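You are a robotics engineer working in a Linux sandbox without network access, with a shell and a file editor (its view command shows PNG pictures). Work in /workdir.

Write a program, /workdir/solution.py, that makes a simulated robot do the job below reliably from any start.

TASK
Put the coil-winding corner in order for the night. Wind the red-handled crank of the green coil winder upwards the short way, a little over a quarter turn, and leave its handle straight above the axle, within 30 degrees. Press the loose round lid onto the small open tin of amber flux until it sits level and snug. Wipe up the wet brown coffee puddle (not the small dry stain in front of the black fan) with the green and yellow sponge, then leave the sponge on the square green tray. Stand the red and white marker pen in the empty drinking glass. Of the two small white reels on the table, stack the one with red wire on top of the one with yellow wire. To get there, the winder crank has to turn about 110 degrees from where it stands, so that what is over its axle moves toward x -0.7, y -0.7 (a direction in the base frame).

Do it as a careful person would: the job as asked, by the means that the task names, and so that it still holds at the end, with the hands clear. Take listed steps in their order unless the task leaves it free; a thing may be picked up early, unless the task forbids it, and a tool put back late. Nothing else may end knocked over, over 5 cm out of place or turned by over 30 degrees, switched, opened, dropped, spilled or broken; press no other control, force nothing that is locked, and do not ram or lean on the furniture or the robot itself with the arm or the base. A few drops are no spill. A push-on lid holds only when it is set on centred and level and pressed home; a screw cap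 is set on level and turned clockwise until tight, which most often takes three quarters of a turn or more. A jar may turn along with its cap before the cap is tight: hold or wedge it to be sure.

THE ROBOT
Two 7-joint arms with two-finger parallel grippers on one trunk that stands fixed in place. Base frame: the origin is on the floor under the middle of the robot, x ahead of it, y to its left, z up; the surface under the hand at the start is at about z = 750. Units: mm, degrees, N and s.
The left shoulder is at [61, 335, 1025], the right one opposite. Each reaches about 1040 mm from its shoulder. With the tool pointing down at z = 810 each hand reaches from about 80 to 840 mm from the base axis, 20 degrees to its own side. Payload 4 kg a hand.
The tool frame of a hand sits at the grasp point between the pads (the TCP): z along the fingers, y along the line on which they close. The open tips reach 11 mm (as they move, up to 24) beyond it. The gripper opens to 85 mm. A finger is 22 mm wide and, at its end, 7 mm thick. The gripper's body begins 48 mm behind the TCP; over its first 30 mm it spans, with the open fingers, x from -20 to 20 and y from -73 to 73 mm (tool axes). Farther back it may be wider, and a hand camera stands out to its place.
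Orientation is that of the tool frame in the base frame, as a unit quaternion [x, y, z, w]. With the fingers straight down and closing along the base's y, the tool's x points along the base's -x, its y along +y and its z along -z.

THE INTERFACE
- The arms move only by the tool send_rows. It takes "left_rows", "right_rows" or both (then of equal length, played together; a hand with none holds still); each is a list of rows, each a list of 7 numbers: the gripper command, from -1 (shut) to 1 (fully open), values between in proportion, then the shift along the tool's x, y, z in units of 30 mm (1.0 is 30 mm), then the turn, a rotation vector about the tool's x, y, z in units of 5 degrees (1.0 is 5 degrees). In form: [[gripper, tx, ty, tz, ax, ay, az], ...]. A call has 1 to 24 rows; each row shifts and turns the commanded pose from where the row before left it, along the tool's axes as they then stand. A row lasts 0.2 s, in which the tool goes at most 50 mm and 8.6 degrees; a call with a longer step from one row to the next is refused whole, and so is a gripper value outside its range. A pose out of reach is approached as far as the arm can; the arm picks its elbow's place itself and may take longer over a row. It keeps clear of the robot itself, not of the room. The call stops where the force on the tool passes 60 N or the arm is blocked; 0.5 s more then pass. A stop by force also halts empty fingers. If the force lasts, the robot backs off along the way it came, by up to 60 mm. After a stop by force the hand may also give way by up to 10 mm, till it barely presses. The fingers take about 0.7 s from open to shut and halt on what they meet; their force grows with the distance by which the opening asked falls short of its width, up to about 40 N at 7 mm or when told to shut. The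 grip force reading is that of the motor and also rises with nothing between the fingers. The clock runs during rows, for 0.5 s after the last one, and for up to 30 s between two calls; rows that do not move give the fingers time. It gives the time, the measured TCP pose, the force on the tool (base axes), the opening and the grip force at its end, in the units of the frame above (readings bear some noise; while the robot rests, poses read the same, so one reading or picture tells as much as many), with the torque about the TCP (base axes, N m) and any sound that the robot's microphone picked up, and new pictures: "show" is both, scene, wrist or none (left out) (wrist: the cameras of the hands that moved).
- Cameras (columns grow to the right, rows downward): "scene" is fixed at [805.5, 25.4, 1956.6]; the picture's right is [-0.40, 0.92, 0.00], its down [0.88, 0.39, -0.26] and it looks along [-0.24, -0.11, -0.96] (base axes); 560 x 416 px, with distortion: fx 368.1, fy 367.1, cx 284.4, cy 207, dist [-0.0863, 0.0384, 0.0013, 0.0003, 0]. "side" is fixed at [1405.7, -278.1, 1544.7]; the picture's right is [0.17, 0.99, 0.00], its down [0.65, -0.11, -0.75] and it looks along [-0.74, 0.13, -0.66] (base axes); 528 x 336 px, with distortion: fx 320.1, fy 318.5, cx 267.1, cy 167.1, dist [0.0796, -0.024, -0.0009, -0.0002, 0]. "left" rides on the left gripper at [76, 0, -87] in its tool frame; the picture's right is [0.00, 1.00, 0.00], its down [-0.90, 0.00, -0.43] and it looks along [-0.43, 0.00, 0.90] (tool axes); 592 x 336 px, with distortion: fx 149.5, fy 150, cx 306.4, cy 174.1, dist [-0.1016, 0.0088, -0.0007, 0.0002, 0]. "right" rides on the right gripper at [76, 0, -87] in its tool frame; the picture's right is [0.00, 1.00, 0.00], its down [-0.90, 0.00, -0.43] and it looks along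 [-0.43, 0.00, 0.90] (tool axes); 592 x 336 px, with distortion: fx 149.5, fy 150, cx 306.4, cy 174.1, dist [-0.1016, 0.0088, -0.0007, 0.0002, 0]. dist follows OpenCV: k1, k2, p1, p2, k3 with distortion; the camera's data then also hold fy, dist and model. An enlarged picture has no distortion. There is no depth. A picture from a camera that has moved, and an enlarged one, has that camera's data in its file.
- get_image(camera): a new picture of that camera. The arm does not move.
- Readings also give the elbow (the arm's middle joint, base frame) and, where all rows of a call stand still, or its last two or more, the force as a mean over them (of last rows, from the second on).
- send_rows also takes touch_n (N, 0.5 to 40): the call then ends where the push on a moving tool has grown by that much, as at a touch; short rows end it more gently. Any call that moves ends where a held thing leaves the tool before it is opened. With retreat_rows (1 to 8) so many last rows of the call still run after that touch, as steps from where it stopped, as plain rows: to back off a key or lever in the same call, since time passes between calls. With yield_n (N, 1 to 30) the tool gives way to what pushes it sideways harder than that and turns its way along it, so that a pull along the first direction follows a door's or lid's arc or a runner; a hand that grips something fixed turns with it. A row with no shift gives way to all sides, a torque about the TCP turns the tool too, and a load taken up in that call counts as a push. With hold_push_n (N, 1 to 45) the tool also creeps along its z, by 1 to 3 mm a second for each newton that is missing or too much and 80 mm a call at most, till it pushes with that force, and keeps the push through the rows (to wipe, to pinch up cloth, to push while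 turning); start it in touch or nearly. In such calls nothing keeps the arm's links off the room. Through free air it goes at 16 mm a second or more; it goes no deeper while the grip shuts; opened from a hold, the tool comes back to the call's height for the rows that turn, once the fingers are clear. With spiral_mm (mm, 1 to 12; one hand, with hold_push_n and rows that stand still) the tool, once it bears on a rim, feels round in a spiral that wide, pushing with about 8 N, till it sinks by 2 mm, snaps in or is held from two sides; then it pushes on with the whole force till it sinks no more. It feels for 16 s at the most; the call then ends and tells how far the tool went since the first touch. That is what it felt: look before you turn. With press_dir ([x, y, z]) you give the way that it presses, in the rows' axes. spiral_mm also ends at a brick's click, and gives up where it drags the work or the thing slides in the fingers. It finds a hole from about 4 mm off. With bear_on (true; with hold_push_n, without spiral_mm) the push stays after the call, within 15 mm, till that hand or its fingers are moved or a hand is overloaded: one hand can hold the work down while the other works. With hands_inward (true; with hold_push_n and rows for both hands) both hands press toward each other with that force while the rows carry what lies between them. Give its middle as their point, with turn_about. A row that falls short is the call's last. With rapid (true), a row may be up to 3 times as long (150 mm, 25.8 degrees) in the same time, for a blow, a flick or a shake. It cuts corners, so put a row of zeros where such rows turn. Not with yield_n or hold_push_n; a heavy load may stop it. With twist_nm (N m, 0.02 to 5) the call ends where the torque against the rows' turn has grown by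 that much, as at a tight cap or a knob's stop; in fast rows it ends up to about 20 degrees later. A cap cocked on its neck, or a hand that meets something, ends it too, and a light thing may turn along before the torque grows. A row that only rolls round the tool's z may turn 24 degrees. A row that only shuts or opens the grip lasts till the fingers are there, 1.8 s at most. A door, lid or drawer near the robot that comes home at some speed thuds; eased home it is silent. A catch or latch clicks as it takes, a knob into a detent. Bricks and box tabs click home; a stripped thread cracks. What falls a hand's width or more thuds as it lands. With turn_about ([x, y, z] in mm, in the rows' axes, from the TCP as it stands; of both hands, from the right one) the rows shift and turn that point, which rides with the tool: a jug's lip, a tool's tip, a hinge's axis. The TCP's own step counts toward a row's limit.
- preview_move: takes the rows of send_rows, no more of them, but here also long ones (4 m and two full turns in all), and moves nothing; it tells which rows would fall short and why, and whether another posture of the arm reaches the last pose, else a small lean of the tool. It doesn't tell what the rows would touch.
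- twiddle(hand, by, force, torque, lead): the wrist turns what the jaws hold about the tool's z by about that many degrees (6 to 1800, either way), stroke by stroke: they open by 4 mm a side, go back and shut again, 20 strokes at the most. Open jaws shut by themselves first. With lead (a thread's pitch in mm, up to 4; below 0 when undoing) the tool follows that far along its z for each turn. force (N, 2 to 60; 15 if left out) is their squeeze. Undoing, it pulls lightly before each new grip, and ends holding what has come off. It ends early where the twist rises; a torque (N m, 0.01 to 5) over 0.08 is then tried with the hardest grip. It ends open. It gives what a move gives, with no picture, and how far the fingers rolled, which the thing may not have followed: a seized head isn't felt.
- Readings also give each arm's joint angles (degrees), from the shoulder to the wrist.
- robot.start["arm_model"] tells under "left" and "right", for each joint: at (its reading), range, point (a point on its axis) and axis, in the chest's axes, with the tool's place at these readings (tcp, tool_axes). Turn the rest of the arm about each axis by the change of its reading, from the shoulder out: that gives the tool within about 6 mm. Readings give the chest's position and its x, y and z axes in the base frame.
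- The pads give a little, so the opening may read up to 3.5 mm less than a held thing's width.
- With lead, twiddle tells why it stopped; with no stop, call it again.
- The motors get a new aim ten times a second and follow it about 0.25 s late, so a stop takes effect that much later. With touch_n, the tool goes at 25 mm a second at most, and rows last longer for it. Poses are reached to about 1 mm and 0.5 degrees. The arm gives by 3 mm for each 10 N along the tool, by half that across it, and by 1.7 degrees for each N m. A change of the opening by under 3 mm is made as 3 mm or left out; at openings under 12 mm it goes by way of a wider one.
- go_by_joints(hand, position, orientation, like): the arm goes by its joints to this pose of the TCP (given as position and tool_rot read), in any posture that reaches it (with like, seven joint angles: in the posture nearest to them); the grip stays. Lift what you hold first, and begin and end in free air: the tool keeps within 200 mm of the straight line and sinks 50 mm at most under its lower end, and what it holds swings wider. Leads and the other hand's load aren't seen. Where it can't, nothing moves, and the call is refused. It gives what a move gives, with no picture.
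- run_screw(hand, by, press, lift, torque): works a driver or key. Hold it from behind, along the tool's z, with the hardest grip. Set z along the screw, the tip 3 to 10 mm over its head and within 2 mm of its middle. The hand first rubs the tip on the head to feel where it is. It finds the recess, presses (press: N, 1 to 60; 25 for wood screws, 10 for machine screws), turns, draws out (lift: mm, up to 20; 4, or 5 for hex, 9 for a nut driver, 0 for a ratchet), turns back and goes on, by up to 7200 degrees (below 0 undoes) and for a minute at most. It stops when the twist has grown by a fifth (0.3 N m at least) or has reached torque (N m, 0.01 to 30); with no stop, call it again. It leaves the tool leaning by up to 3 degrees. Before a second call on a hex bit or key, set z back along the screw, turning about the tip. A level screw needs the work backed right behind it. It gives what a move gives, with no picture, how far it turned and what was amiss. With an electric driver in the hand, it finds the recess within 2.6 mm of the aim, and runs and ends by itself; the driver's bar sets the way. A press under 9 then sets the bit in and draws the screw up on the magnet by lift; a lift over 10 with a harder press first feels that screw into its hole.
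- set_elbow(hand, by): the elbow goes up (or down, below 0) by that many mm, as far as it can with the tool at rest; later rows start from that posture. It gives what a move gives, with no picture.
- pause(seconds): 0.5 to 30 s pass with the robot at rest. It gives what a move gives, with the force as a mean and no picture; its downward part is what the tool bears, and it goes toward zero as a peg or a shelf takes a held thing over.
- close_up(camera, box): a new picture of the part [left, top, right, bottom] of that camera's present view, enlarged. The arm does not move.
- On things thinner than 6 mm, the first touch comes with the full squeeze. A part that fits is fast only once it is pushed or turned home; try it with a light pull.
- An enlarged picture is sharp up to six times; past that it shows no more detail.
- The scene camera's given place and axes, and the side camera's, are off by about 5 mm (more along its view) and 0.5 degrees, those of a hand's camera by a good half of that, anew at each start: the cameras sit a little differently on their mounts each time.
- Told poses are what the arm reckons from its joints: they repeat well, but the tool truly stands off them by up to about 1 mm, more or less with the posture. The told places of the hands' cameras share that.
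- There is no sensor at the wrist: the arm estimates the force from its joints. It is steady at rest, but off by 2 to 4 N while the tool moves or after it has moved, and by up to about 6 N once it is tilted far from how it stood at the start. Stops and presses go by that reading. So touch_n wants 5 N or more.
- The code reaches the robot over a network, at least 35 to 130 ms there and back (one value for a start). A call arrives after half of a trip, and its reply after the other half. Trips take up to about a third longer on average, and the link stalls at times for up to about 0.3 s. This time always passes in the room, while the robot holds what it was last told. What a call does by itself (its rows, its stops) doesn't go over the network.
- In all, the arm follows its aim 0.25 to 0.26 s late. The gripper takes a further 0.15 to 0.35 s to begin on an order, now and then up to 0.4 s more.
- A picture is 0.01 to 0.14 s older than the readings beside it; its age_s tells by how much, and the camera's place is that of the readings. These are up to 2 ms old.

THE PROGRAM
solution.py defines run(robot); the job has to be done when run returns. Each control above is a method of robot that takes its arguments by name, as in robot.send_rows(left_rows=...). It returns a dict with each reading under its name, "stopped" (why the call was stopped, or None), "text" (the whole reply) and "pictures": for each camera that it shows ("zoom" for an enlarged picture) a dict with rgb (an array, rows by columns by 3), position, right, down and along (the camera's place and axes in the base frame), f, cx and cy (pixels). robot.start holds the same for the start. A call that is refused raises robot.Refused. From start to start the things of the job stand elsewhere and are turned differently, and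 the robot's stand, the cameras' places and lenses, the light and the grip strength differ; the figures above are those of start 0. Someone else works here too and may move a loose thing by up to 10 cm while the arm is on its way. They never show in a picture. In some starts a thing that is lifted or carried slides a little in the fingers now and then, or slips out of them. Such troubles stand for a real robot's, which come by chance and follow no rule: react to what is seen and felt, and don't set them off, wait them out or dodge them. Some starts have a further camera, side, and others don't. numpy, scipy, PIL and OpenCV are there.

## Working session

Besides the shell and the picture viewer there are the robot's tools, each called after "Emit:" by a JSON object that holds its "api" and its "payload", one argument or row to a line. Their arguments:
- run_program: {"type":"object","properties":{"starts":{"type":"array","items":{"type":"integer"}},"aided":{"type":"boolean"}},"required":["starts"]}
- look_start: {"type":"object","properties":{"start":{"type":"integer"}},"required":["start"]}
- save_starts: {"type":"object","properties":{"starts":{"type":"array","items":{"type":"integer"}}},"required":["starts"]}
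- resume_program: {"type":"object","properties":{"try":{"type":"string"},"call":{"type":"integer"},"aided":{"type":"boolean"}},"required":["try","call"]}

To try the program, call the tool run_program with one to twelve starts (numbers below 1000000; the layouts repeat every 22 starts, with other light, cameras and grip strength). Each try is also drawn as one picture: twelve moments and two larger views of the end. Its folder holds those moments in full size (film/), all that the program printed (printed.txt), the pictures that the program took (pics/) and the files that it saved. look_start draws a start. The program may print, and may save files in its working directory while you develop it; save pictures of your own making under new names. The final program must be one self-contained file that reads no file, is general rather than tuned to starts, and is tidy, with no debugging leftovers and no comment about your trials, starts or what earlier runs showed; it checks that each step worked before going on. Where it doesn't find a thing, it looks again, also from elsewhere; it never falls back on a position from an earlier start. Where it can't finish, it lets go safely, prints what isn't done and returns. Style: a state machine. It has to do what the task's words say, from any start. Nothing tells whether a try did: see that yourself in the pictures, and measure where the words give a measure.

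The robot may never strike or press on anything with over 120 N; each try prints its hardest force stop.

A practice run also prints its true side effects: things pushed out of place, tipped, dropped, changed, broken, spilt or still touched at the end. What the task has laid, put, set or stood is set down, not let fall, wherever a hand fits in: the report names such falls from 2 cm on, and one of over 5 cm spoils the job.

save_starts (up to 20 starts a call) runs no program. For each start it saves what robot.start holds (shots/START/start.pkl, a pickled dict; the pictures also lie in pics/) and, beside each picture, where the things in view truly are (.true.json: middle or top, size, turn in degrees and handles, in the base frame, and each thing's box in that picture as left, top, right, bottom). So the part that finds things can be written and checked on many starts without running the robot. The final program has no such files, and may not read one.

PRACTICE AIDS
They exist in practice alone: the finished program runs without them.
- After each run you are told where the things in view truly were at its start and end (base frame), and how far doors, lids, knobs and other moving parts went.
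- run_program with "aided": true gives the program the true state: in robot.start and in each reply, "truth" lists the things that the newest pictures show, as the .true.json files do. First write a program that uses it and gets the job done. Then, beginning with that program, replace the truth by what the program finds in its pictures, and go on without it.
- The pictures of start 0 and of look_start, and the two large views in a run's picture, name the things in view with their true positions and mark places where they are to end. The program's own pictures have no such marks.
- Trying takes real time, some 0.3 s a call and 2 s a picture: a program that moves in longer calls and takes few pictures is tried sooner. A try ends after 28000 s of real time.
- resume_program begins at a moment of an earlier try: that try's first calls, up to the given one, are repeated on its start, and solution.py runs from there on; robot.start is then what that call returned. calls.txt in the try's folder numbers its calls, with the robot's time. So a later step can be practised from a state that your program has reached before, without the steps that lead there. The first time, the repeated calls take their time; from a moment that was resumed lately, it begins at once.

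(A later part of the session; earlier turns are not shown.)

Emit:
{"api": "run_program", "payload": {
  "starts": [71,81,83,84,85,86,87,93,103,51,96,100],
  "aided": true
}}

```text
start 71: the program ran to its end; ended at 314 s after 209 calls; force stops 0; side effects: none; picture: runs/016_start71/film.png
truly, at the start (base frame, mm): winder crank middle [606.0, -187.0, 839.0], turned to 70.0 degrees (shut 0.0, open 360.0); flux tin middle [438.0, -500.0, 761.0], turned 41.0 degrees; sponge middle [490.0, -392.0, 766.0]; pin tray middle [385.0, -630.0, 760.0], turned -90.0 degrees; marker pen middle [334.0, -1024.0, 759.0], turned 149.0 degrees; rinsing glass middle [409.0, -844.0, 796.0], turned 114.0 degrees; wire reel middle [503.0, -224.0, 768.0], turned -24.0 degrees; wire reel middle [388.0, -162.0, 768.0], turned -12.0 degrees; counter reset button middle [595.0, -170.0, 876.0], slid to -0.0 (shut 0.0, open 2.0); flux tin lid middle [310.0, -500.0, 754.0], turned -90.0 degrees; soldering station heater switch middle [603.0, -588.0, 829.0], turned to 8.0 degrees (shut 8.0, open -8.0); heat dial middle [605.0, -642.0, 834.0], turned to -60.0 degrees (shut -120.0, open 120.0); soldering iron cord middle [511.0, -625.0, 757.0]; soldering station power switch middle [576.0, -592.0, 786.0], turned to 8.0 degrees (shut 8.0, open -8.0); copper wire spool middle [710.0, -242.0, 812.0], turned to 0.0 degrees (shut 0.0, open 360.0); fan rotor middle [646.0, -440.0, 842.0], turned to 0.0 degrees (shut 0.0, open 360.0)
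truly, at the end (base frame, mm): winder crank middle [589.0, -187.0, 862.0], turned to 182.1 degrees (shut 0.0, open 360.0); flux tin middle [438.0, -500.0, 761.0], turned 41.0 degrees; sponge middle [384.0, -631.0, 768.0]; pin tray middle [385.0, -631.0, 760.0], turned -91.0 degrees; marker pen middle [408.0, -846.0, 829.0], turned 4.0 degrees; rinsing glass middle [409.0, -844.0, 796.0], turned 114.0 degrees; wire reel middle [388.0, -161.0, 804.0], turned -11.0 degrees; wire reel middle [388.0, -162.0, 768.0], turned -12.0 degrees; flux tin lid middle [438.0, -500.0, 771.0], turned -95.0 degrees; soldering station heater switch middle [603.0, -588.0, 829.0], turned to 8.0 degrees (shut 8.0, open -8.0); fan rotor middle [646.0, -440.0, 842.0], turned to 0.0 degrees (shut 0.0, open 360.0); heat dial middle [605.0, -642.0, 834.0], turned to -60.0 degrees (shut -120.0, open 120.0); soldering station power switch middle [576.0, -592.0, 786.0], turned to 8.0 degrees (shut 8.0, open -8.0); fume fan switch middle [598.0, -440.0, 780.0], turned to 8.0 degrees (shut 8.0, open -8.0); soldering iron cord middle [511.0, -625.0, 757.0]; fume fan middle [635.0, -440.0, 829.0], turned -90.0 degrees
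truly, parts that move: winder crank turns from 0 (shut) to 360 (open) degrees: 70 at the start, 69.7 to 182.1 on the way, 182.1 at the end; counter reset button slides from 0 (shut) to 2 (open) mm: -0 at the start, -0 to -0 on the way, -0 at the end; soldering station heater switch turns from 8 (shut) to -8 (open) degrees: 8 at the start, 8 to 8 on the way, 8 at the end; heat dial turns from -120 (shut) to 120 (open) degrees: -60 at the start, -60 to -60 on the way, -60 at the end; soldering station power switch turns from 8 (shut) to -8 (open) degrees: 8 at the start, 8 to 8 on the way, 8 at the end; copper wire spool turns from 0 (shut) to 360 (open) degrees: 0 at the start, 0 to 27.3 on the way, 27.3 at the end; fan rotor turns from 0 (shut) to 360 (open) degrees: 0 at the start, 0 to 0 on the way, 0 at the end; fume fan switch turns from 8 (shut) to -8 (open) degrees: 8 at the start, 8 to 8 on the way, 8 at the end
CONFIRM: the lid is not where it was

start 81: the program ran to its end; ended at 376 s after 238 calls; force stops 0; side effects: none; picture: runs/016_start81/film.png
truly, at the start (base frame, mm): winder crank middle [556.0, -187.0, 839.0], turned to 70.0 degrees (shut 0.0, open 360.0); flux tin middle [447.0, -476.0, 761.0], turned 8.0 degrees; sponge middle [405.0, -362.0, 766.0]; pin tray middle [325.0, -638.0, 760.0], turned 174.0 degrees; marker pen middle [369.0, -796.0, 759.0], turned 78.0 degrees; rinsing glass middle [336.0, -942.0, 796.0], turned 96.0 degrees; wire reel middle [250.0, -414.0, 768.0], turned 173.0 degrees; wire reel middle [631.0, -79.0, 768.0], turned 149.0 degrees; fan rotor middle [596.0, -440.0, 842.0], turned to 0.0 degrees (shut 0.0, open 360.0); soldering station heater switch middle [553.0, -588.0, 829.0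], turned to 8.0 degrees (shut 8.0, open -8.0); counter reset button middle [545.0, -170.0, 876.0], slid to -0.0 (shut 0.0, open 2.0); heat dial middle [555.0, -642.0, 834.0], turned to -60.0 degrees (shut -120.0, open 120.0); fume fan switch middle [548.0, -440.0, 780.0], turned to 8.0 degrees (shut 8.0, open -8.0); fume fan middle [585.0, -440.0, 829.0], turned -90.0 degrees; flux tin lid middle [260.0, -500.0, 754.0], turned -90.0 degrees; soldering iron cord middle [461.0, -625.0, 757.0]
truly, at the end (base frame, mm): winder crank middle [539.0, -187.0, 862.0], turned to 181.8 degrees (shut 0.0, open 360.0); flux tin middle [448.0, -476.0, 761.0], turned 7.0 degrees; sponge middle [321.0, -641.0, 768.0]; pin tray middle [324.0, -641.0, 760.0], turned 174.0 degrees; marker pen middle [335.0, -943.0, 829.0], turned -100.0 degrees; rinsing glass middle [336.0, -942.0, 796.0], turned 96.0 degrees; wire reel middle [630.0, -79.0, 804.0], turned -153.0 degrees; wire reel middle [631.0, -79.0, 768.0], turned 149.0 degrees; soldering station heater switch middle [553.0, -588.0, 829.0], turned to 8.0 degrees (shut 8.0, open -8.0); fan rotor middle [596.0, -440.0, 842.0], turned to 0.0 degrees (shut 0.0, open 360.0); flux tin lid middle [448.0, -476.0, 771.0], turned -161.0 degrees; heat dial middle [555.0, -642.0, 834.0], turned to -60.0 degrees (shut -120.0, open 120.0); fume fan switch middle [548.0, -440.0, 780.0], turned to 8.0 degrees (shut 8.0, open -8.0); fume fan middle [585.0, -440.0, 829.0], turned -90.0 degrees; soldering iron cord middle [461.0, -625.0, 757.0]; soldering station middle [584.0, -625.0, 787.0], turned -90.0 degrees
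truly, parts that move: winder crank turns from 0 (shut) to 360 (open) degrees: 70 at the start, 69.9 to 181.8 on the way, 181.8 at the end; fan rotor turns from 0 (shut) to 360 (open) degrees: 0 at the start, 0 to 0 on the way, 0 at the end; soldering station heater switch turns from 8 (shut) to -8 (open) degrees: 8 at the start, 8 to 8 on the way, 8 at the end; counter reset button slides from 0 (shut) to 2 (open) mm: -0 at the start, -0 to -0 on the way, -0 at the end; heat dial turns from -120 (shut) to 120 (open) degrees: -60 at the start, -60 to -60 on the way, -60 at the end; fume fan switch turns from 8 (shut) to -8 (open) degrees: 8 at the start, 8 to 8 on the way, 8 at the end; soldering station power switch turns from 8 (shut) to -8 (open) degrees: 8 at the start, 8 to 8 on the way, 8 at the end; volts dial turns from -120 (shut) to 120 (open) degrees: 0 at the start, 0 to 0 on the way, 0 at the end

start 83: the program ran to its end; ended at 294 s after 200 calls; force stops 0; side effects: none; picture: runs/016_start83/film.png
truly, at the start (base frame, mm): winder crank middle [525.0, 261.0, 839.0], turned to 70.0 degrees (shut 0.0, open 360.0); flux tin middle [636.0, -127.0, 761.0], turned 106.0 degrees; sponge middle [552.0, 14.0, 766.0]; pin tray middle [662.0, -269.0, 760.0], turned 46.0 degrees; marker pen middle [799.0, -451.0, 759.0], turned -94.0 degrees; rinsing glass middle [893.0, -342.0, 796.0], turned 10.0 degrees; wire reel middle [285.0, 15.0, 768.0], turned -169.0 degrees; wire reel middle [428.0, 332.0, 768.0], turned -177.0 degrees; counter reset button middle [506.0, 265.0, 876.0], slid to -0.0 (shut 0.0, open 2.0); copper wire spool middle [638.0, 296.0, 812.0], turned to 0.0 degrees (shut 0.0, open 360.0); fan rotor middle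 [733.0, 110.0, 842.0], turned to 0.0 degrees (shut 0.0, open 360.0); flux tin lid middle [537.0, -170.0, 754.0], turned -45.0 degrees; fume fan switch middle [698.0, 76.0, 780.0], turned to 8.0 degrees (shut 8.0, open -8.0); fume fan middle [725.0, 103.0, 829.0], turned -45.0 degrees
truly, at the end (base frame, mm): winder crank middle [513.0, 249.0, 862.0], turned to 182.6 degrees (shut 0.0, open 360.0); flux tin middle [636.0, -127.0, 761.0], turned 106.0 degrees; sponge middle [661.0, -270.0, 768.0]; pin tray middle [660.0, -270.0, 760.0], turned 46.0 degrees; marker pen middle [892.0, -342.0, 829.0], turned 42.0 degrees; rinsing glass middle [893.0, -342.0, 796.0], turned 10.0 degrees; wire reel middle [428.0, 334.0, 804.0], turned -88.0 degrees; wire reel middle [428.0, 332.0, 768.0], turned -177.0 degrees; counter reset button middle [506.0, 265.0, 876.0], slid to -0.0 (shut 0.0, open 2.0); alcohol dispenser middle [580.0, 467.0, 793.0], turned -45.0 degrees; copper wire spool middle [638.0, 296.0, 812.0], turned to 27.4 degrees (shut 0.0, open 360.0); fume fan plug middle [721.0, 465.0, 795.0], turned -45.0 degrees
truly, parts that move: winder crank turns from 0 (shut) to 360 (open) degrees: 70 at the start, 69.9 to 182.6 on the way, 182.6 at the end; counter reset button slides from 0 (shut) to 2 (open) mm: -0 at the start, -0 to -0 on the way, -0 at the end; copper wire spool turns from 0 (shut) to 360 (open) degrees: 0 at the start, 0 to 27.4 on the way, 27.4 at the end; fan rotor turns from 0 (shut) to 360 (open) degrees: 0 at the start, 0 to 0 on the way, 0 at the end; fume fan switch turns from 8 (shut) to -8 (open) degrees: 8 at the start, 8 to 8 on the way, 8 at the end; soldering station heater switch turns from 8 (shut) to -8 (open) degrees: 8 at the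 start, 8 to 8 on the way, 8 at the end; heat dial turns from -120 (shut) to 120 (open) degrees: -60 at the start, -60 to -60 on the way, -60 at the end; volts dial turns from -120 (shut) to 120 (open) degrees: 0 at the start, 0 to 0 on the way, 0 at the end

start 84: the program ran to its end; ended at 278 s after 193 calls; force stops 0; side effects: none; picture: runs/016_start84/film.png
truly, at the start (base frame, mm): winder crank middle [525.0, 261.0, 839.0], turned to 70.0 degrees (shut 0.0, open 360.0); flux tin middle [470.0, -120.0, 761.0], turned -91.0 degrees; sponge middle [564.0, 36.0, 766.0]; pin tray middle [671.0, -254.0, 760.0], turned 156.0 degrees; marker pen middle [771.0, -434.0, 759.0], turned 133.0 degrees; rinsing glass middle [844.0, -334.0, 796.0], turned 104.0 degrees; wire reel middle [619.0, 199.0, 768.0], turned -153.0 degrees; wire reel middle [404.0, 302.0, 768.0], turned -92.0 degrees; counter reset button middle [506.0, 265.0, 876.0], slid to -0.0 (shut 0.0, open 2.0); flux tin lid middle [537.0, -170.0, 754.0], turned -45.0 degrees; copper wire spool middle [638.0, 296.0, 812.0], turned to 0.0 degrees (shut 0.0, open 360.0); fan rotor middle [733.0, 110.0, 842.0], turned to 0.0 degrees (shut 0.0, open 360.0); soldering iron cord middle [768.0, -116.0, 757.0]; fume fan middle [725.0, 103.0, 829.0], turned -45.0 degrees; fume fan switch middle [698.0, 76.0, 780.0], turned to 8.0 degrees (shut 8.0, open -8.0)
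truly, at the end (base frame, mm): winder crank middle [514.0, 249.0, 862.0], turned to 181.9 degrees (shut 0.0, open 360.0); flux tin middle [470.0, -121.0, 761.0], turned -90.0 degrees; sponge middle [669.0, -254.0, 768.0]; pin tray middle [669.0, -254.0, 760.0], turned 156.0 degrees; marker pen middle [843.0, -336.0, 829.0], turned -43.0 degrees; rinsing glass middle [844.0, -334.0, 796.0], turned 104.0 degrees; wire reel middle [404.0, 303.0, 804.0], turned 123.0 degrees; wire reel middle [404.0, 302.0, 768.0], turned -91.0 degrees; counter reset button middle [506.0, 265.0, 876.0], slid to -0.0 (shut 0.0, open 2.0); alcohol dispenser middle [580.0, 467.0, 793.0], turned -45.0 degrees; copper wire spool middle [638.0, 296.0, 812.0], turned to 26.3 degrees (shut 0.0, open 360.0); fume fan plug middle [721.0, 465.0, 795.0], turned -45.0 degrees
truly, parts that move: winder crank turns from 0 (shut) to 360 (open) degrees: 70 at the start, 69.9 to 181.9 on the way, 181.9 at the end; counter reset button slides from 0 (shut) to 2 (open) mm: -0 at the start, -0 to -0 on the way, -0 at the end; copper wire spool turns from 0 (shut) to 360 (open) degrees: 0 at the start, 0 to 26.3 on the way, 26.3 at the end; fan rotor turns from 0 (shut) to 360 (open) degrees: 0 at the start, 0 to 0 on the way, 0 at the end; fume fan switch turns from 8 (shut) to -8 (open) degrees: 8 at the start, 8 to 8 on the way, 8 at the end; soldering station heater switch turns from 8 (shut) to -8 (open) degrees: 8 at the start, 8 to 8 on the way, 8 at the end; heat dial turns from -120 (shut) to 120 (open) degrees: -60 at the start, -60 to -60 on the way, -60 at the end; volts dial turns from -120 (shut) to 120 (open) degrees: 0 at the start, 0 to 0 on the way, 0 at the end

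start 85: the program ran to its end; ended at 296 s after 200 calls; force stops 0; side effects: none; picture: runs/016_start85/film.png
truly, at the start (base frame, mm): winder crank middle [525.0, 261.0, 839.0], turned to 70.0 degrees (shut 0.0, open 360.0); flux tin middle [585.0, -69.0, 761.0], turned -91.0 degrees; sponge middle [561.0, 37.0, 766.0]; pin tray middle [687.0, -220.0, 760.0], turned -157.0 degrees; marker pen middle [646.0, -349.0, 759.0], turned -52.0 degrees; rinsing glass middle [916.0, -469.0, 796.0], turned -34.0 degrees; wire reel middle [496.0, 105.0, 768.0], turned 35.0 degrees; wire reel middle [337.0, 234.0, 768.0], turned 98.0 degrees; counter reset button middle [506.0, 265.0, 876.0], slid to -0.0 (shut 0.0, open 2.0); flux tin lid middle [537.0, -170.0, 754.0], turned -45.0 degrees; copper wire spool middle [638.0, 296.0, 812.0], turned to 0.0 degrees (shut 0.0, open 360.0); fan rotor middle [733.0, 110.0, 842.0], turned to 0.0 degrees (shut 0.0, open 360.0); fume fan switch middle [698.0, 76.0, 780.0], turned to 8.0 degrees (shut 8.0, open -8.0); fume fan middle [725.0, 103.0, 829.0], turned -45.0 degrees
truly, at the end (base frame, mm): winder crank middle [514.0, 250.0, 862.0], turned to 179.0 degrees (shut 0.0, open 360.0); flux tin middle [585.0, -68.0, 761.0], turned -91.0 degrees; sponge middle [686.0, -221.0, 768.0]; pin tray middle [686.0, -220.0, 760.0], turned -157.0 degrees; marker pen middle [917.0, -471.0, 829.0], turned -42.0 degrees; rinsing glass middle [916.0, -469.0, 796.0], turned -34.0 degrees; wire reel middle [339.0, 234.0, 804.0], turned 80.0 degrees; wire reel middle [337.0, 234.0, 768.0], turned 98.0 degrees; counter reset button middle [506.0, 265.0, 876.0], slid to -0.0 (shut 0.0, open 2.0); alcohol dispenser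 middle [580.0, 467.0, 793.0], turned -45.0 degrees; copper wire spool middle [638.0, 296.0, 812.0], turned to 25.7 degrees (shut 0.0, open 360.0); fume fan plug middle [721.0, 465.0, 795.0], turned -45.0 degrees
truly, parts that move: winder crank turns from 0 (shut) to 360 (open) degrees: 70 at the start, 69.9 to 179 on the way, 179 at the end; counter reset button slides from 0 (shut) to 2 (open) mm: -0 at the start, -0 to -0 on the way, -0 at the end; copper wire spool turns from 0 (shut) to 360 (open) degrees: 0 at the start, 0 to 25.7 on the way, 25.7 at the end; fan rotor turns from 0 (shut) to 360 (open) degrees: 0 at the start, 0 to 0 on the way, 0 at the end; fume fan switch turns from 8 (shut) to -8 (open) degrees: 8 at the start, 8 to 8 on the way, 8 at the end; soldering station heater switch turns from 8 (shut) to -8 (open) degrees: 8 at the start, 8 to 8 on the way, 8 at the end; heat dial turns from -120 (shut) to 120 (open) degrees: -60 at the start, -60 to -60 on the way, -60 at the end; volts dial turns from -120 (shut) to 120 (open) degrees: 0 at the start, 0 to 0 on the way, 0 at the end

start 86: the program ran to its end; ended at 327 s after 199 calls; force stops 0; side effects: none; picture: runs/016_start86/film.png
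truly, at the start (base frame, mm): winder crank middle [606.0, 263.0, 839.0], turned to 70.0 degrees (shut 0.0, open 360.0); flux tin middle [496.0, -34.0, 761.0], turned 172.0 degrees; sponge middle [516.0, 76.0, 766.0]; pin tray middle [390.0, -171.0, 760.0], turned 20.0 degrees; marker pen middle [394.0, -528.0, 759.0], turned -27.0 degrees; rinsing glass middle [363.0, -423.0, 796.0], turned -89.0 degrees; wire reel middle [514.0, 216.0, 768.0], turned -4.0 degrees; wire reel middle [449.0, 350.0, 768.0], turned -133.0 degrees; soldering station heater switch middle [603.0, -138.0, 829.0], turned to 8.0 degrees (shut 8.0, open -8.0); heat dial middle [605.0, -192.0, 834.0], turned to -60.0 degrees (shut -120.0, open 120.0); fan rotor middle [646.0, 10.0, 842.0], turned to 0.0 degrees (shut 0.0, open 360.0); soldering iron cord middle [511.0, -175.0, 757.0]; fume fan switch middle [598.0, 10.0, 780.0], turned to 8.0 degrees (shut 8.0, open -8.0); flux tin lid middle [310.0, -50.0, 754.0], turned -90.0 degrees; soldering station middle [634.0, -175.0, 787.0], turned -90.0 degrees; fume fan middle [635.0, 10.0, 829.0], turned -90.0 degrees
truly, at the end (base frame, mm): winder crank middle [591.0, 263.0, 862.0], turned to 178.1 degrees (shut 0.0, open 360.0); flux tin middle [496.0, -34.0, 761.0], turned 172.0 degrees; sponge middle [391.0, -169.0, 768.0]; pin tray middle [390.0, -170.0, 760.0], turned 20.0 degrees; marker pen middle [363.0, -422.0, 829.0], turned -113.0 degrees; rinsing glass middle [363.0, -423.0, 796.0], turned -89.0 degrees; wire reel middle [448.0, 350.0, 804.0], turned -16.0 degrees; wire reel middle [449.0, 350.0, 768.0], turned -133.0 degrees; volts dial middle [556.0, -494.0, 805.0], turned to 0.0 degrees (shut -120.0, open 120.0); banana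 plug middle [548.0, -518.0, 770.0], turned -90.0 degrees; banana plug middle [548.0, -537.0, 770.0], turned -90.0 degrees; supply power switch middle [561.0, -449.0, 780.0], turned to 8.0 degrees (shut 8.0, open -8.0); bench power supply middle [629.0, -490.0, 812.0], turned -90.0 degrees; power lead middle [568.0, -601.0, 786.0]; power lead middle [570.0, -612.0, 788.0]; counter reset button middle [595.0, 280.0, 876.0], slid to -0.0 (shut 0.0, open 2.0)
truly, parts that move: winder crank turns from 0 (shut) to 360 (open) degrees: 70 at the start, 70 to 178.1 on the way, 178.1 at the end; soldering station heater switch turns from 8 (shut) to -8 (open) degrees: 8 at the start, 8 to 8 on the way, 8 at the end; heat dial turns from -120 (shut) to 120 (open) degrees: -60 at the start, -60 to -60 on the way, -60 at the end; fan rotor turns from 0 (shut) to 360 (open) degrees: 0 at the start, 0 to 0 on the way, 0 at the end; fume fan switch turns from 8 (shut) to -8 (open) degrees: 8 at the start, 8 to 8 on the way, 8 at the end; soldering station power switch turns from 8 (shut) to -8 (open) degrees: 8 at the start, 8 to 8 on the way, 8 at the end; volts dial turns from -120 (shut) to 120 (open) degrees: 0 at the start, 0 to 0 on the way, 0 at the end; supply power switch turns from 8 (shut) to -8 (open) degrees: 8 at the start, 8 to 8 on the way, 8 at the end

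start 87: the program ran to its end; ended at 312 s after 201 calls; force stops 0; side effects: none; picture: runs/016_start87/film.png
truly, at the start (base frame, mm): winder crank middle [525.0, 261.0, 839.0], turned to 70.0 degrees (shut 0.0, open 360.0); flux tin middle [516.0, -72.0, 761.0], turned -60.0 degrees; sponge middle [568.0, 21.0, 766.0]; pin tray middle [694.0, -238.0, 760.0], turned 106.0 degrees; marker pen middle [696.0, -394.0, 759.0], turned -47.0 degrees; rinsing glass middle [907.0, -403.0, 796.0], turned 102.0 degrees; wire reel middle [568.0, 203.0, 768.0], turned -97.0 degrees; wire reel middle [385.0, 340.0, 768.0], turned -68.0 degrees; counter reset button middle [505.0, 265.0, 876.0], slid to -0.0 (shut 0.0, open 2.0); copper wire spool middle [638.0, 296.0, 812.0], turned to 0.0 degrees (shut 0.0, open 360.0); flux tin lid middle [537.0, -169.0, 754.0], turned -45.0 degrees; fan rotor middle [733.0, 111.0, 842.0], turned to 0.0 degrees (shut 0.0, open 360.0); fume fan middle [725.0, 103.0, 829.0], turned -45.0 degrees; fume fan cord middle [699.0, 313.0, 762.0]; fume fan switch middle [698.0, 76.0, 780.0], turned to 8.0 degrees (shut 8.0, open -8.0); alcohol dispenser middle [580.0, 467.0, 793.0], turned -45.0 degrees
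truly, at the end (base frame, mm): winder crank middle [514.0, 250.0, 862.0], turned to 181.0 degrees (shut 0.0, open 360.0); flux tin middle [517.0, -71.0, 761.0], turned -60.0 degrees; sponge middle [693.0, -240.0, 768.0]; pin tray middle [693.0, -238.0, 760.0], turned 105.0 degrees; marker pen middle [906.0, -402.0, 829.0], turned 26.0 degrees; rinsing glass middle [907.0, -403.0, 796.0], turned 102.0 degrees; wire reel middle [386.0, 339.0, 804.0], turned -109.0 degrees; wire reel middle [385.0, 340.0, 768.0], turned -68.0 degrees; counter reset button middle [505.0, 265.0, 876.0], slid to -0.0 (shut 0.0, open 2.0); alcohol dispenser middle [580.0, 467.0, 793.0], turned -45.0 degrees; copper wire spool middle [638.0, 296.0, 812.0], turned to 27.0 degrees (shut 0.0, open 360.0); fume fan plug middle [720.0, 465.0, 795.0], turned -45.0 degrees
truly, parts that move: winder crank turns from 0 (shut) to 360 (open) degrees: 70 at the start, 69.9 to 181 on the way, 181 at the end; counter reset button slides from 0 (shut) to 2 (open) mm: -0 at the start, -0 to -0 on the way, -0 at the end; copper wire spool turns from 0 (shut) to 360 (open) degrees: 0 at the start, 0 to 27 on the way, 27 at the end; fan rotor turns from 0 (shut) to 360 (open) degrees: 0 at the start, 0 to 0 on the way, 0 at the end; fume fan switch turns from 8 (shut) to -8 (open) degrees: 8 at the start, 8 to 8 on the way, 8 at the end; soldering station heater switch turns from 8 (shut) to -8 (open) degrees: 8 at the start, 8 to 8 on the way, 8 at the end; heat dial turns from -120 (shut) to 120 (open) degrees: -60 at the start, -60 to -60 on the way, -60 at the end; volts dial turns from -120 (shut) to 120 (open) degrees: 0 at the start, 0 to 0 on the way, 0 at the end

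start 93: the program ran to its end; ended at 321 s after 212 calls; force stops 0; side effects: none; picture: runs/016_start93/film.png
truly, at the start (base frame, mm): winder crank middle [606.0, -187.0, 839.0], turned to 70.0 degrees (shut 0.0, open 360.0); flux tin middle [438.0, -500.0, 761.0], turned 41.0 degrees; sponge middle [490.0, -392.0, 766.0]; pin tray middle [385.0, -630.0, 760.0], turned -90.0 degrees; marker pen middle [334.0, -1024.0, 759.0], turned 149.0 degrees; rinsing glass middle [409.0, -844.0, 796.0], turned 114.0 degrees; wire reel middle [503.0, -224.0, 768.0], turned -24.0 degrees; wire reel middle [388.0, -162.0, 768.0], turned -12.0 degrees; counter reset button middle [595.0, -170.0, 876.0], slid to -0.0 (shut 0.0, open 2.0); fan rotor middle [646.0, -440.0, 842.0], turned to 0.0 degrees (shut 0.0, open 360.0); soldering station heater switch middle [603.0, -588.0, 829.0], turned to 8.0 degrees (shut 8.0, open -8.0); heat dial middle [605.0, -642.0, 834.0], turned to -60.0 degrees (shut -120.0, open 120.0); fume fan switch middle [598.0, -440.0, 780.0], turned to 8.0 degrees (shut 8.0, open -8.0); soldering station power switch middle [576.0, -592.0, 786.0], turned to 8.0 degrees (shut 8.0, open -8.0); copper wire spool middle [710.0, -242.0, 812.0], turned to 0.0 degrees (shut 0.0, open 360.0); fume fan middle [635.0, -440.0, 829.0], turned -90.0 degrees
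truly, at the end (base frame, mm): winder crank middle [589.0, -187.0, 862.0], turned to 184.2 degrees (shut 0.0, open 360.0); flux tin middle [438.0, -500.0, 761.0], turned 41.0 degrees; sponge middle [386.0, -630.0, 768.0]; pin tray middle [386.0, -630.0, 760.0], turned -91.0 degrees; marker pen middle [411.0, -846.0, 829.0], turned -14.0 degrees; rinsing glass middle [409.0, -844.0, 796.0], turned 114.0 degrees; wire reel middle [388.0, -162.0, 804.0], turned -6.0 degrees; wire reel middle [388.0, -162.0, 768.0], turned -12.0 degrees; flux tin lid middle [438.0, -500.0, 771.0], turned -34.0 degrees; soldering station heater switch middle [603.0, -588.0, 829.0], turned to 8.0 degrees (shut 8.0, open -8.0); fan rotor middle [646.0, -440.0, 842.0], turned to 0.0 degrees (shut 0.0, open 360.0); heat dial middle [605.0, -642.0, 834.0], turned to -60.0 degrees (shut -120.0, open 120.0); soldering station power switch middle [576.0, -592.0, 786.0], turned to 8.0 degrees (shut 8.0, open -8.0); fume fan switch middle [598.0, -440.0, 780.0], turned to 8.0 degrees (shut 8.0, open -8.0); soldering iron cord middle [511.0, -625.0, 757.0]; fume fan middle [635.0, -440.0, 829.0], turned -90.0 degrees
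truly, parts that move: winder crank turns from 0 (shut) to 360 (open) degrees: 70 at the start, 69.5 to 184.2 on the way, 184.2 at the end; counter reset button slides from 0 (shut) to 2 (open) mm: -0 at the start, -0 to -0 on the way, -0 at the end; fan rotor turns from 0 (shut) to 360 (open) degrees: 0 at the start, 0 to 0 on the way, 0 at the end; soldering station heater switch turns from 8 (shut) to -8 (open) degrees: 8 at the start, 8 to 8 on the way, 8 at the end; heat dial turns from -120 (shut) to 120 (open) degrees: -60 at the start, -60 to -60 on the way, -60 at the end; fume fan switch turns from 8 (shut) to -8 (open) degrees: 8 at the start, 8 to 8 on the way, 8 at the end; soldering station power switch turns from 8 (shut) to -8 (open) degrees: 8 at the start, 8 to 8 on the way, 8 at the end; copper wire spool turns from 0 (shut) to 360 (open) degrees: 0 at the start, 0 to 27.9 on the way, 27.9 at the end
TAKE_REEL: the yellow reel is not where it was

start 103: the program ran to its end; ended at 399 s after 279 calls; force stops 0; side effects: none; picture: runs/016_start103/film.png
truly, at the start (base frame, mm): winder crank middle [556.0, -187.0, 839.0], turned to 70.0 degrees (shut 0.0, open 360.0); flux tin middle [447.0, -476.0, 761.0], turned 8.0 degrees; sponge middle [405.0, -362.0, 766.0]; pin tray middle [325.0, -638.0, 760.0], turned 174.0 degrees; marker pen middle [369.0, -796.0, 759.0], turned 78.0 degrees; rinsing glass middle [336.0, -942.0, 796.0], turned 96.0 degrees; wire reel middle [250.0, -414.0, 768.0], turned 173.0 degrees; wire reel middle [631.0, -79.0, 768.0], turned 149.0 degrees; counter reset button middle [545.0, -170.0, 876.0], slid to -0.0 (shut 0.0, open 2.0); copper wire spool middle [660.0, -242.0, 812.0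], turned to 0.0 degrees (shut 0.0, open 360.0); alcohol dispenser middle [740.0, -80.0, 793.0], turned -90.0 degrees; soldering station heater switch middle [553.0, -588.0, 829.0], turned to 8.0 degrees (shut 8.0, open -8.0); fan rotor middle [596.0, -440.0, 842.0], turned to 0.0 degrees (shut 0.0, open 360.0); heat dial middle [555.0, -642.0, 834.0], turned to -60.0 degrees (shut -120.0, open 120.0); soldering station power switch middle [526.0, -592.0, 786.0], turned to 8.0 degrees (shut 8.0, open -8.0); fume fan switch middle [548.0, -440.0, 780.0], turned to 8.0 degrees (shut 8.0, open -8.0)
truly, at the end (base frame, mm): winder crank middle [540.0, -187.0, 862.0], turned to 178.6 degrees (shut 0.0, open 360.0); flux tin middle [447.0, -476.0, 761.0], turned 8.0 degrees; sponge middle [326.0, -640.0, 768.0]; pin tray middle [326.0, -638.0, 760.0], turned 174.0 degrees; marker pen middle [337.0, -942.0, 829.0], turned 5.0 degrees; rinsing glass middle [336.0, -942.0, 796.0], turned 96.0 degrees; wire reel middle [632.0, -80.0, 804.0], turned -168.0 degrees; wire reel middle [631.0, -79.0, 768.0], turned 149.0 degrees; soldering station heater switch middle [553.0, -588.0, 829.0], turned to 8.0 degrees (shut 8.0, open -8.0); fan rotor middle [596.0, -440.0, 842.0], turned to 0.0 degrees (shut 0.0, open 360.0); heat dial middle [555.0, -642.0, 834.0], turned to -60.0 degrees (shut -120.0, open 120.0); soldering station power switch middle [526.0, -592.0, 786.0], turned to 8.0 degrees (shut 8.0, open -8.0); fume fan switch middle [548.0, -440.0, 780.0], turned to 8.0 degrees (shut 8.0, open -8.0); fume fan middle [585.0, -440.0, 829.0], turned -90.0 degrees; soldering iron cord middle [461.0, -625.0, 757.0]; soldering station middle [584.0, -625.0, 787.0], turned -90.0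 degrees
truly, parts that move: winder crank turns from 0 (shut) to 360 (open) degrees: 70 at the start, 69.9 to 178.6 on the way, 178.6 at the end; counter reset button slides from 0 (shut) to 2 (open) mm: -0 at the start, -0 to -0 on the way, -0 at the end; copper wire spool turns from 0 (shut) to 360 (open) degrees: 0 at the start, 0 to 25.2 on the way, 25.2 at the end; soldering station heater switch turns from 8 (shut) to -8 (open) degrees: 8 at the start, 8 to 8 on the way, 8 at the end; fan rotor turns from 0 (shut) to 360 (open) degrees: 0 at the start, 0 to 0 on the way, 0 at the end; heat dial turns from -120 (shut) to 120 (open) degrees: -60 at the start, -60 to -60 on the way, -60 at the end; soldering station power switch turns from 8 (shut) to -8 (open) degrees: 8 at the start, 8 to 8 on the way, 8 at the end; fume fan switch turns from 8 (shut) to -8 (open) degrees: 8 at the start, 8 to 8 on the way, 8 at the end
TAKE_LID: no hand can get at the lid
TAKE_LID: no hand can get at the lid
TAKE_LID: no hand can get at the lid
TAKE_LID: no hand can get at the lid
TAKE_LID: no hand can get at the lid
TAKE_LID: no hand can get at the lid
TAKE_LID: no hand can get at the lid
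Not done: press the lid onto the tin

start 51: the program ran to its end; ended at 304 s after 190 calls; force stops 0; side effects: none; picture: runs/016_start51/film.png
truly, at the start (base frame, mm): winder crank middle [561.0, 296.0, 839.0], turned to 70.0 degrees (shut 0.0, open 360.0); flux tin middle [653.0, -83.0, 761.0], turned -135.0 degrees; sponge middle [631.0, 50.0, 766.0]; pin tray middle [738.0, -169.0, 760.0], turned -144.0 degrees; marker pen middle [706.0, -317.0, 759.0], turned 177.0 degrees; rinsing glass middle [936.0, -352.0, 796.0], turned 51.0 degrees; wire reel middle [383.0, 119.0, 768.0], turned 55.0 degrees; wire reel middle [429.0, 341.0, 768.0], turned 23.0 degrees; counter reset button middle [541.0, 301.0, 876.0], slid to -0.0 (shut 0.0, open 2.0); flux tin lid middle [573.0, -134.0, 754.0], turned -45.0 degrees
truly, at the end (base frame, mm): winder crank middle [550.0, 285.0, 862.0], turned to 178.5 degrees (shut 0.0, open 360.0); flux tin middle [654.0, -83.0, 761.0], turned -135.0 degrees; sponge middle [737.0, -171.0, 768.0]; pin tray middle [736.0, -170.0, 760.0], turned -144.0 degrees; marker pen middle [939.0, -354.0, 829.0], turned 37.0 degrees; rinsing glass middle [936.0, -352.0, 796.0], turned 51.0 degrees; wire reel middle [428.0, 340.0, 804.0], turned 93.0 degrees; wire reel middle [429.0, 341.0, 768.0], turned 23.0 degrees; counter reset button middle [541.0, 301.0, 876.0], slid to -0.0 (shut 0.0, open 2.0); alcohol dispenser middle [615.0, 502.0, 793.0], turned -45.0 degrees; copper wire spool middle [673.0, 331.0, 812.0], turned to 25.2 degrees (shut 0.0, open 360.0); fume fan plug middle [756.0, 500.0, 795.0], turned -45.0 degrees
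truly, parts that move: winder crank turns from 0 (shut) to 360 (open) degrees: 70 at the start, 70 to 178.5 on the way, 178.5 at the end; counter reset button slides from 0 (shut) to 2 (open) mm: -0 at the start, -0 to -0 on the way, -0 at the end; copper wire spool turns from 0 (shut) to 360 (open) degrees: 0 at the start, 0 to 25.2 on the way, 25.2 at the end; fan rotor turns from 0 (shut) to 360 (open) degrees: 0 at the start, 0 to 0 on the way, 0 at the end; fume fan switch turns from 8 (shut) to -8 (open) degrees: 8 at the start, 8 to 8 on the way, 8 at the end; soldering station heater switch turns from 8 (shut) to -8 (open) degrees: 8 at the start, 8 to 8 on the way, 8 at the end; heat dial turns from -120 (shut) to 120 (open) degrees: -60 at the start, -60 to -60 on the way, -60 at the end; volts dial turns from -120 (shut) to 120 (open) degrees: 0 at the start, 0 to 0 on the way, 0 at the end

start 96: the program ran to its end; ended at 280 s after 198 calls; force stops 0; side effects: none; picture: runs/016_start96/film.png
truly, at the start (base frame, mm): winder crank middle [561.0, 226.0, 839.0], turned to 70.0 degrees (shut 0.0, open 360.0); flux tin middle [488.0, -184.0, 761.0], turned 45.0 degrees; sponge middle [594.0, -45.0, 766.0]; pin tray middle [755.0, -230.0, 760.0], turned -134.0 degrees; marker pen middle [777.0, -408.0, 759.0], turned 120.0 degrees; rinsing glass middle [644.0, -323.0, 796.0], turned 102.0 degrees; wire reel middle [625.0, 180.0, 768.0], turned 12.0 degrees; wire reel middle [319.0, 2.0, 768.0], turned -150.0 degrees; counter reset button middle [541.0, 230.0, 876.0], slid to -0.0 (shut 0.0, open 2.0); flux tin lid middle [573.0, -205.0, 754.0], turned -45.0 degrees; copper wire spool middle [673.0, 260.0, 812.0], turned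 to 0.0 degrees (shut 0.0, open 360.0); fan rotor middle [768.0, 75.0, 842.0], turned to 0.0 degrees (shut 0.0, open 360.0)
truly, at the end (base frame, mm): winder crank middle [550.0, 215.0, 862.0], turned to 178.0 degrees (shut 0.0, open 360.0); flux tin middle [489.0, -184.0, 761.0], turned 44.0 degrees; sponge middle [752.0, -228.0, 768.0]; pin tray middle [752.0, -227.0, 760.0], turned -134.0 degrees; marker pen middle [645.0, -320.0, 829.0], turned 78.0 degrees; rinsing glass middle [644.0, -323.0, 796.0], turned 102.0 degrees; wire reel middle [319.0, 2.0, 804.0], turned 43.0 degrees; wire reel middle [319.0, 2.0, 768.0], turned -150.0 degrees; alcohol dispenser middle [615.0, 432.0, 793.0], turned -45.0 degrees; counter reset button middle [541.0, 230.0, 876.0], slid to -0.0 (shut 0.0, open 2.0)
truly, parts that move: winder crank turns from 0 (shut) to 360 (open) degrees: 70 at the start, 69.9 to 178 on the way, 178 at the end; counter reset button slides from 0 (shut) to 2 (open) mm: -0 at the start, -0 to -0 on the way, -0 at the end; copper wire spool turns from 0 (shut) to 360 (open) degrees: 0 at the start, 0 to 25.3 on the way, 25.3 at the end; fan rotor turns from 0 (shut) to 360 (open) degrees: 0 at the start, 0 to 0 on the way, 0 at the end; soldering station power switch turns from 8 (shut) to -8 (open) degrees: 8 at the start, 8 to 8 on the way, 8 at the end; fume fan switch turns from 8 (shut) to -8 (open) degrees: 8 at the start, 8 to 8 on the way, 8 at the end; soldering station heater switch turns from 8 (shut) to -8 (open) degrees: 8 at the start, 8 to 8 on the way, 8 at the end; heat dial turns from -120 (shut) to 120 (open) degrees: -60 at the start, -60 to -60 on the way, -60 at the end

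start 100: the program ran to its end; ended at 379 s after 278 calls; force stops 0; side effects: none; picture: runs/016_start100/film.png
truly, at the start (base frame, mm): winder crank middle [606.0, 363.0, 839.0], turned to 70.0 degrees (shut 0.0, open 360.0); flux tin middle [411.0, 78.0, 761.0], turned -92.0 degrees; sponge middle [456.0, 184.0, 766.0]; pin tray middle [314.0, -104.0, 760.0], turned 94.0 degrees; marker pen middle [384.0, -403.0, 759.0], turned -17.0 degrees; rinsing glass middle [404.0, -275.0, 796.0], turned -14.0 degrees; wire reel middle [617.0, 311.0, 768.0], turned 162.0 degrees; wire reel middle [303.0, 373.0, 768.0], turned -139.0 degrees; counter reset button middle [595.0, 380.0, 876.0], slid to -0.0 (shut 0.0, open 2.0); soldering station heater switch middle [603.0, -38.0, 829.0], turned to 8.0 degrees (shut 8.0, open -8.0); heat dial middle [605.0, -92.0, 834.0], turned to -60.0 degrees (shut -120.0, open 120.0); flux tin lid middle [310.0, 50.0, 754.0], turned -90.0 degrees; soldering iron cord middle [511.0, -75.0, 757.0]; soldering iron middle [604.0, -195.0, 790.0], turned -90.0 degrees; fan rotor middle [646.0, 110.0, 842.0], turned to 0.0 degrees (shut 0.0, open 360.0); soldering station middle [634.0, -75.0, 787.0], turned -90.0 degrees
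truly, at the end (base frame, mm): winder crank middle [591.0, 363.0, 862.0], turned to 177.5 degrees (shut 0.0, open 360.0); flux tin middle [411.0, 78.0, 761.0], turned -92.0 degrees; sponge middle [316.0, -103.0, 768.0]; pin tray middle [316.0, -104.0, 760.0], turned 94.0 degrees; marker pen middle [407.0, -275.0, 829.0], turned 81.0 degrees; rinsing glass middle [404.0, -275.0, 796.0], turned -14.0 degrees; wire reel middle [303.0, 372.0, 804.0], turned -163.0 degrees; wire reel middle [303.0, 373.0, 768.0], turned -139.0 degrees; counter reset button middle [595.0, 380.0, 876.0], slid to -0.0 (shut 0.0, open 2.0); arm switch middle [535.0, -578.0, 800.0], turned to 8.0 degrees (shut 8.0, open -8.0); auto switch middle [535.0, -612.0, 800.0], turned to 8.0 degrees (shut 8.0, open -8.0); volts dial middle [556.0, -394.0, 805.0], turned to 0.0 degrees (shut -120.0, open 120.0); driver power plug middle [603.0, -576.0, 817.0], turned -90.0 degrees; power lead middle [570.0, -512.0, 788.0]; power lead middle [568.0, -501.0, 786.0]; banana plug middle [548.0, -437.0, 770.0], turned -90.0 degrees
truly, parts that move: winder crank turns from 0 (shut) to 360 (open) degrees: 70 at the start, 69.9 to 177.6 on the way, 177.5 at the end; counter reset button slides from 0 (shut) to 2 (open) mm: -0 at the start, -0 to -0 on the way, -0 at the end; soldering station heater switch turns from 8 (shut) to -8 (open) degrees: 8 at the start, 8 to 8 on the way, 8 at the end; heat dial turns from -120 (shut) to 120 (open) degrees: -60 at the start, -60 to -60 on the way, -60 at the end; fan rotor turns from 0 (shut) to 360 (open) degrees: 0 at the start, 0 to 0 on the way, 0 at the end; soldering station power switch turns from 8 (shut) to -8 (open) degrees: 8 at the start, 8 to 8 on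 the way, 8 at the end; arm switch turns from 8 (shut) to -8 (open) degrees: 8 at the start, 8 to 8 on the way, 8 at the end; auto switch turns from 8 (shut) to -8 (open) degrees: 8 at the start, 8 to 8 on the way, 8 at the end
TAKE_REEL: the yellow reel is not where it was
TAKE_REEL: the yellow reel is not where it was
STACK_REEL: the right hand fell short
```

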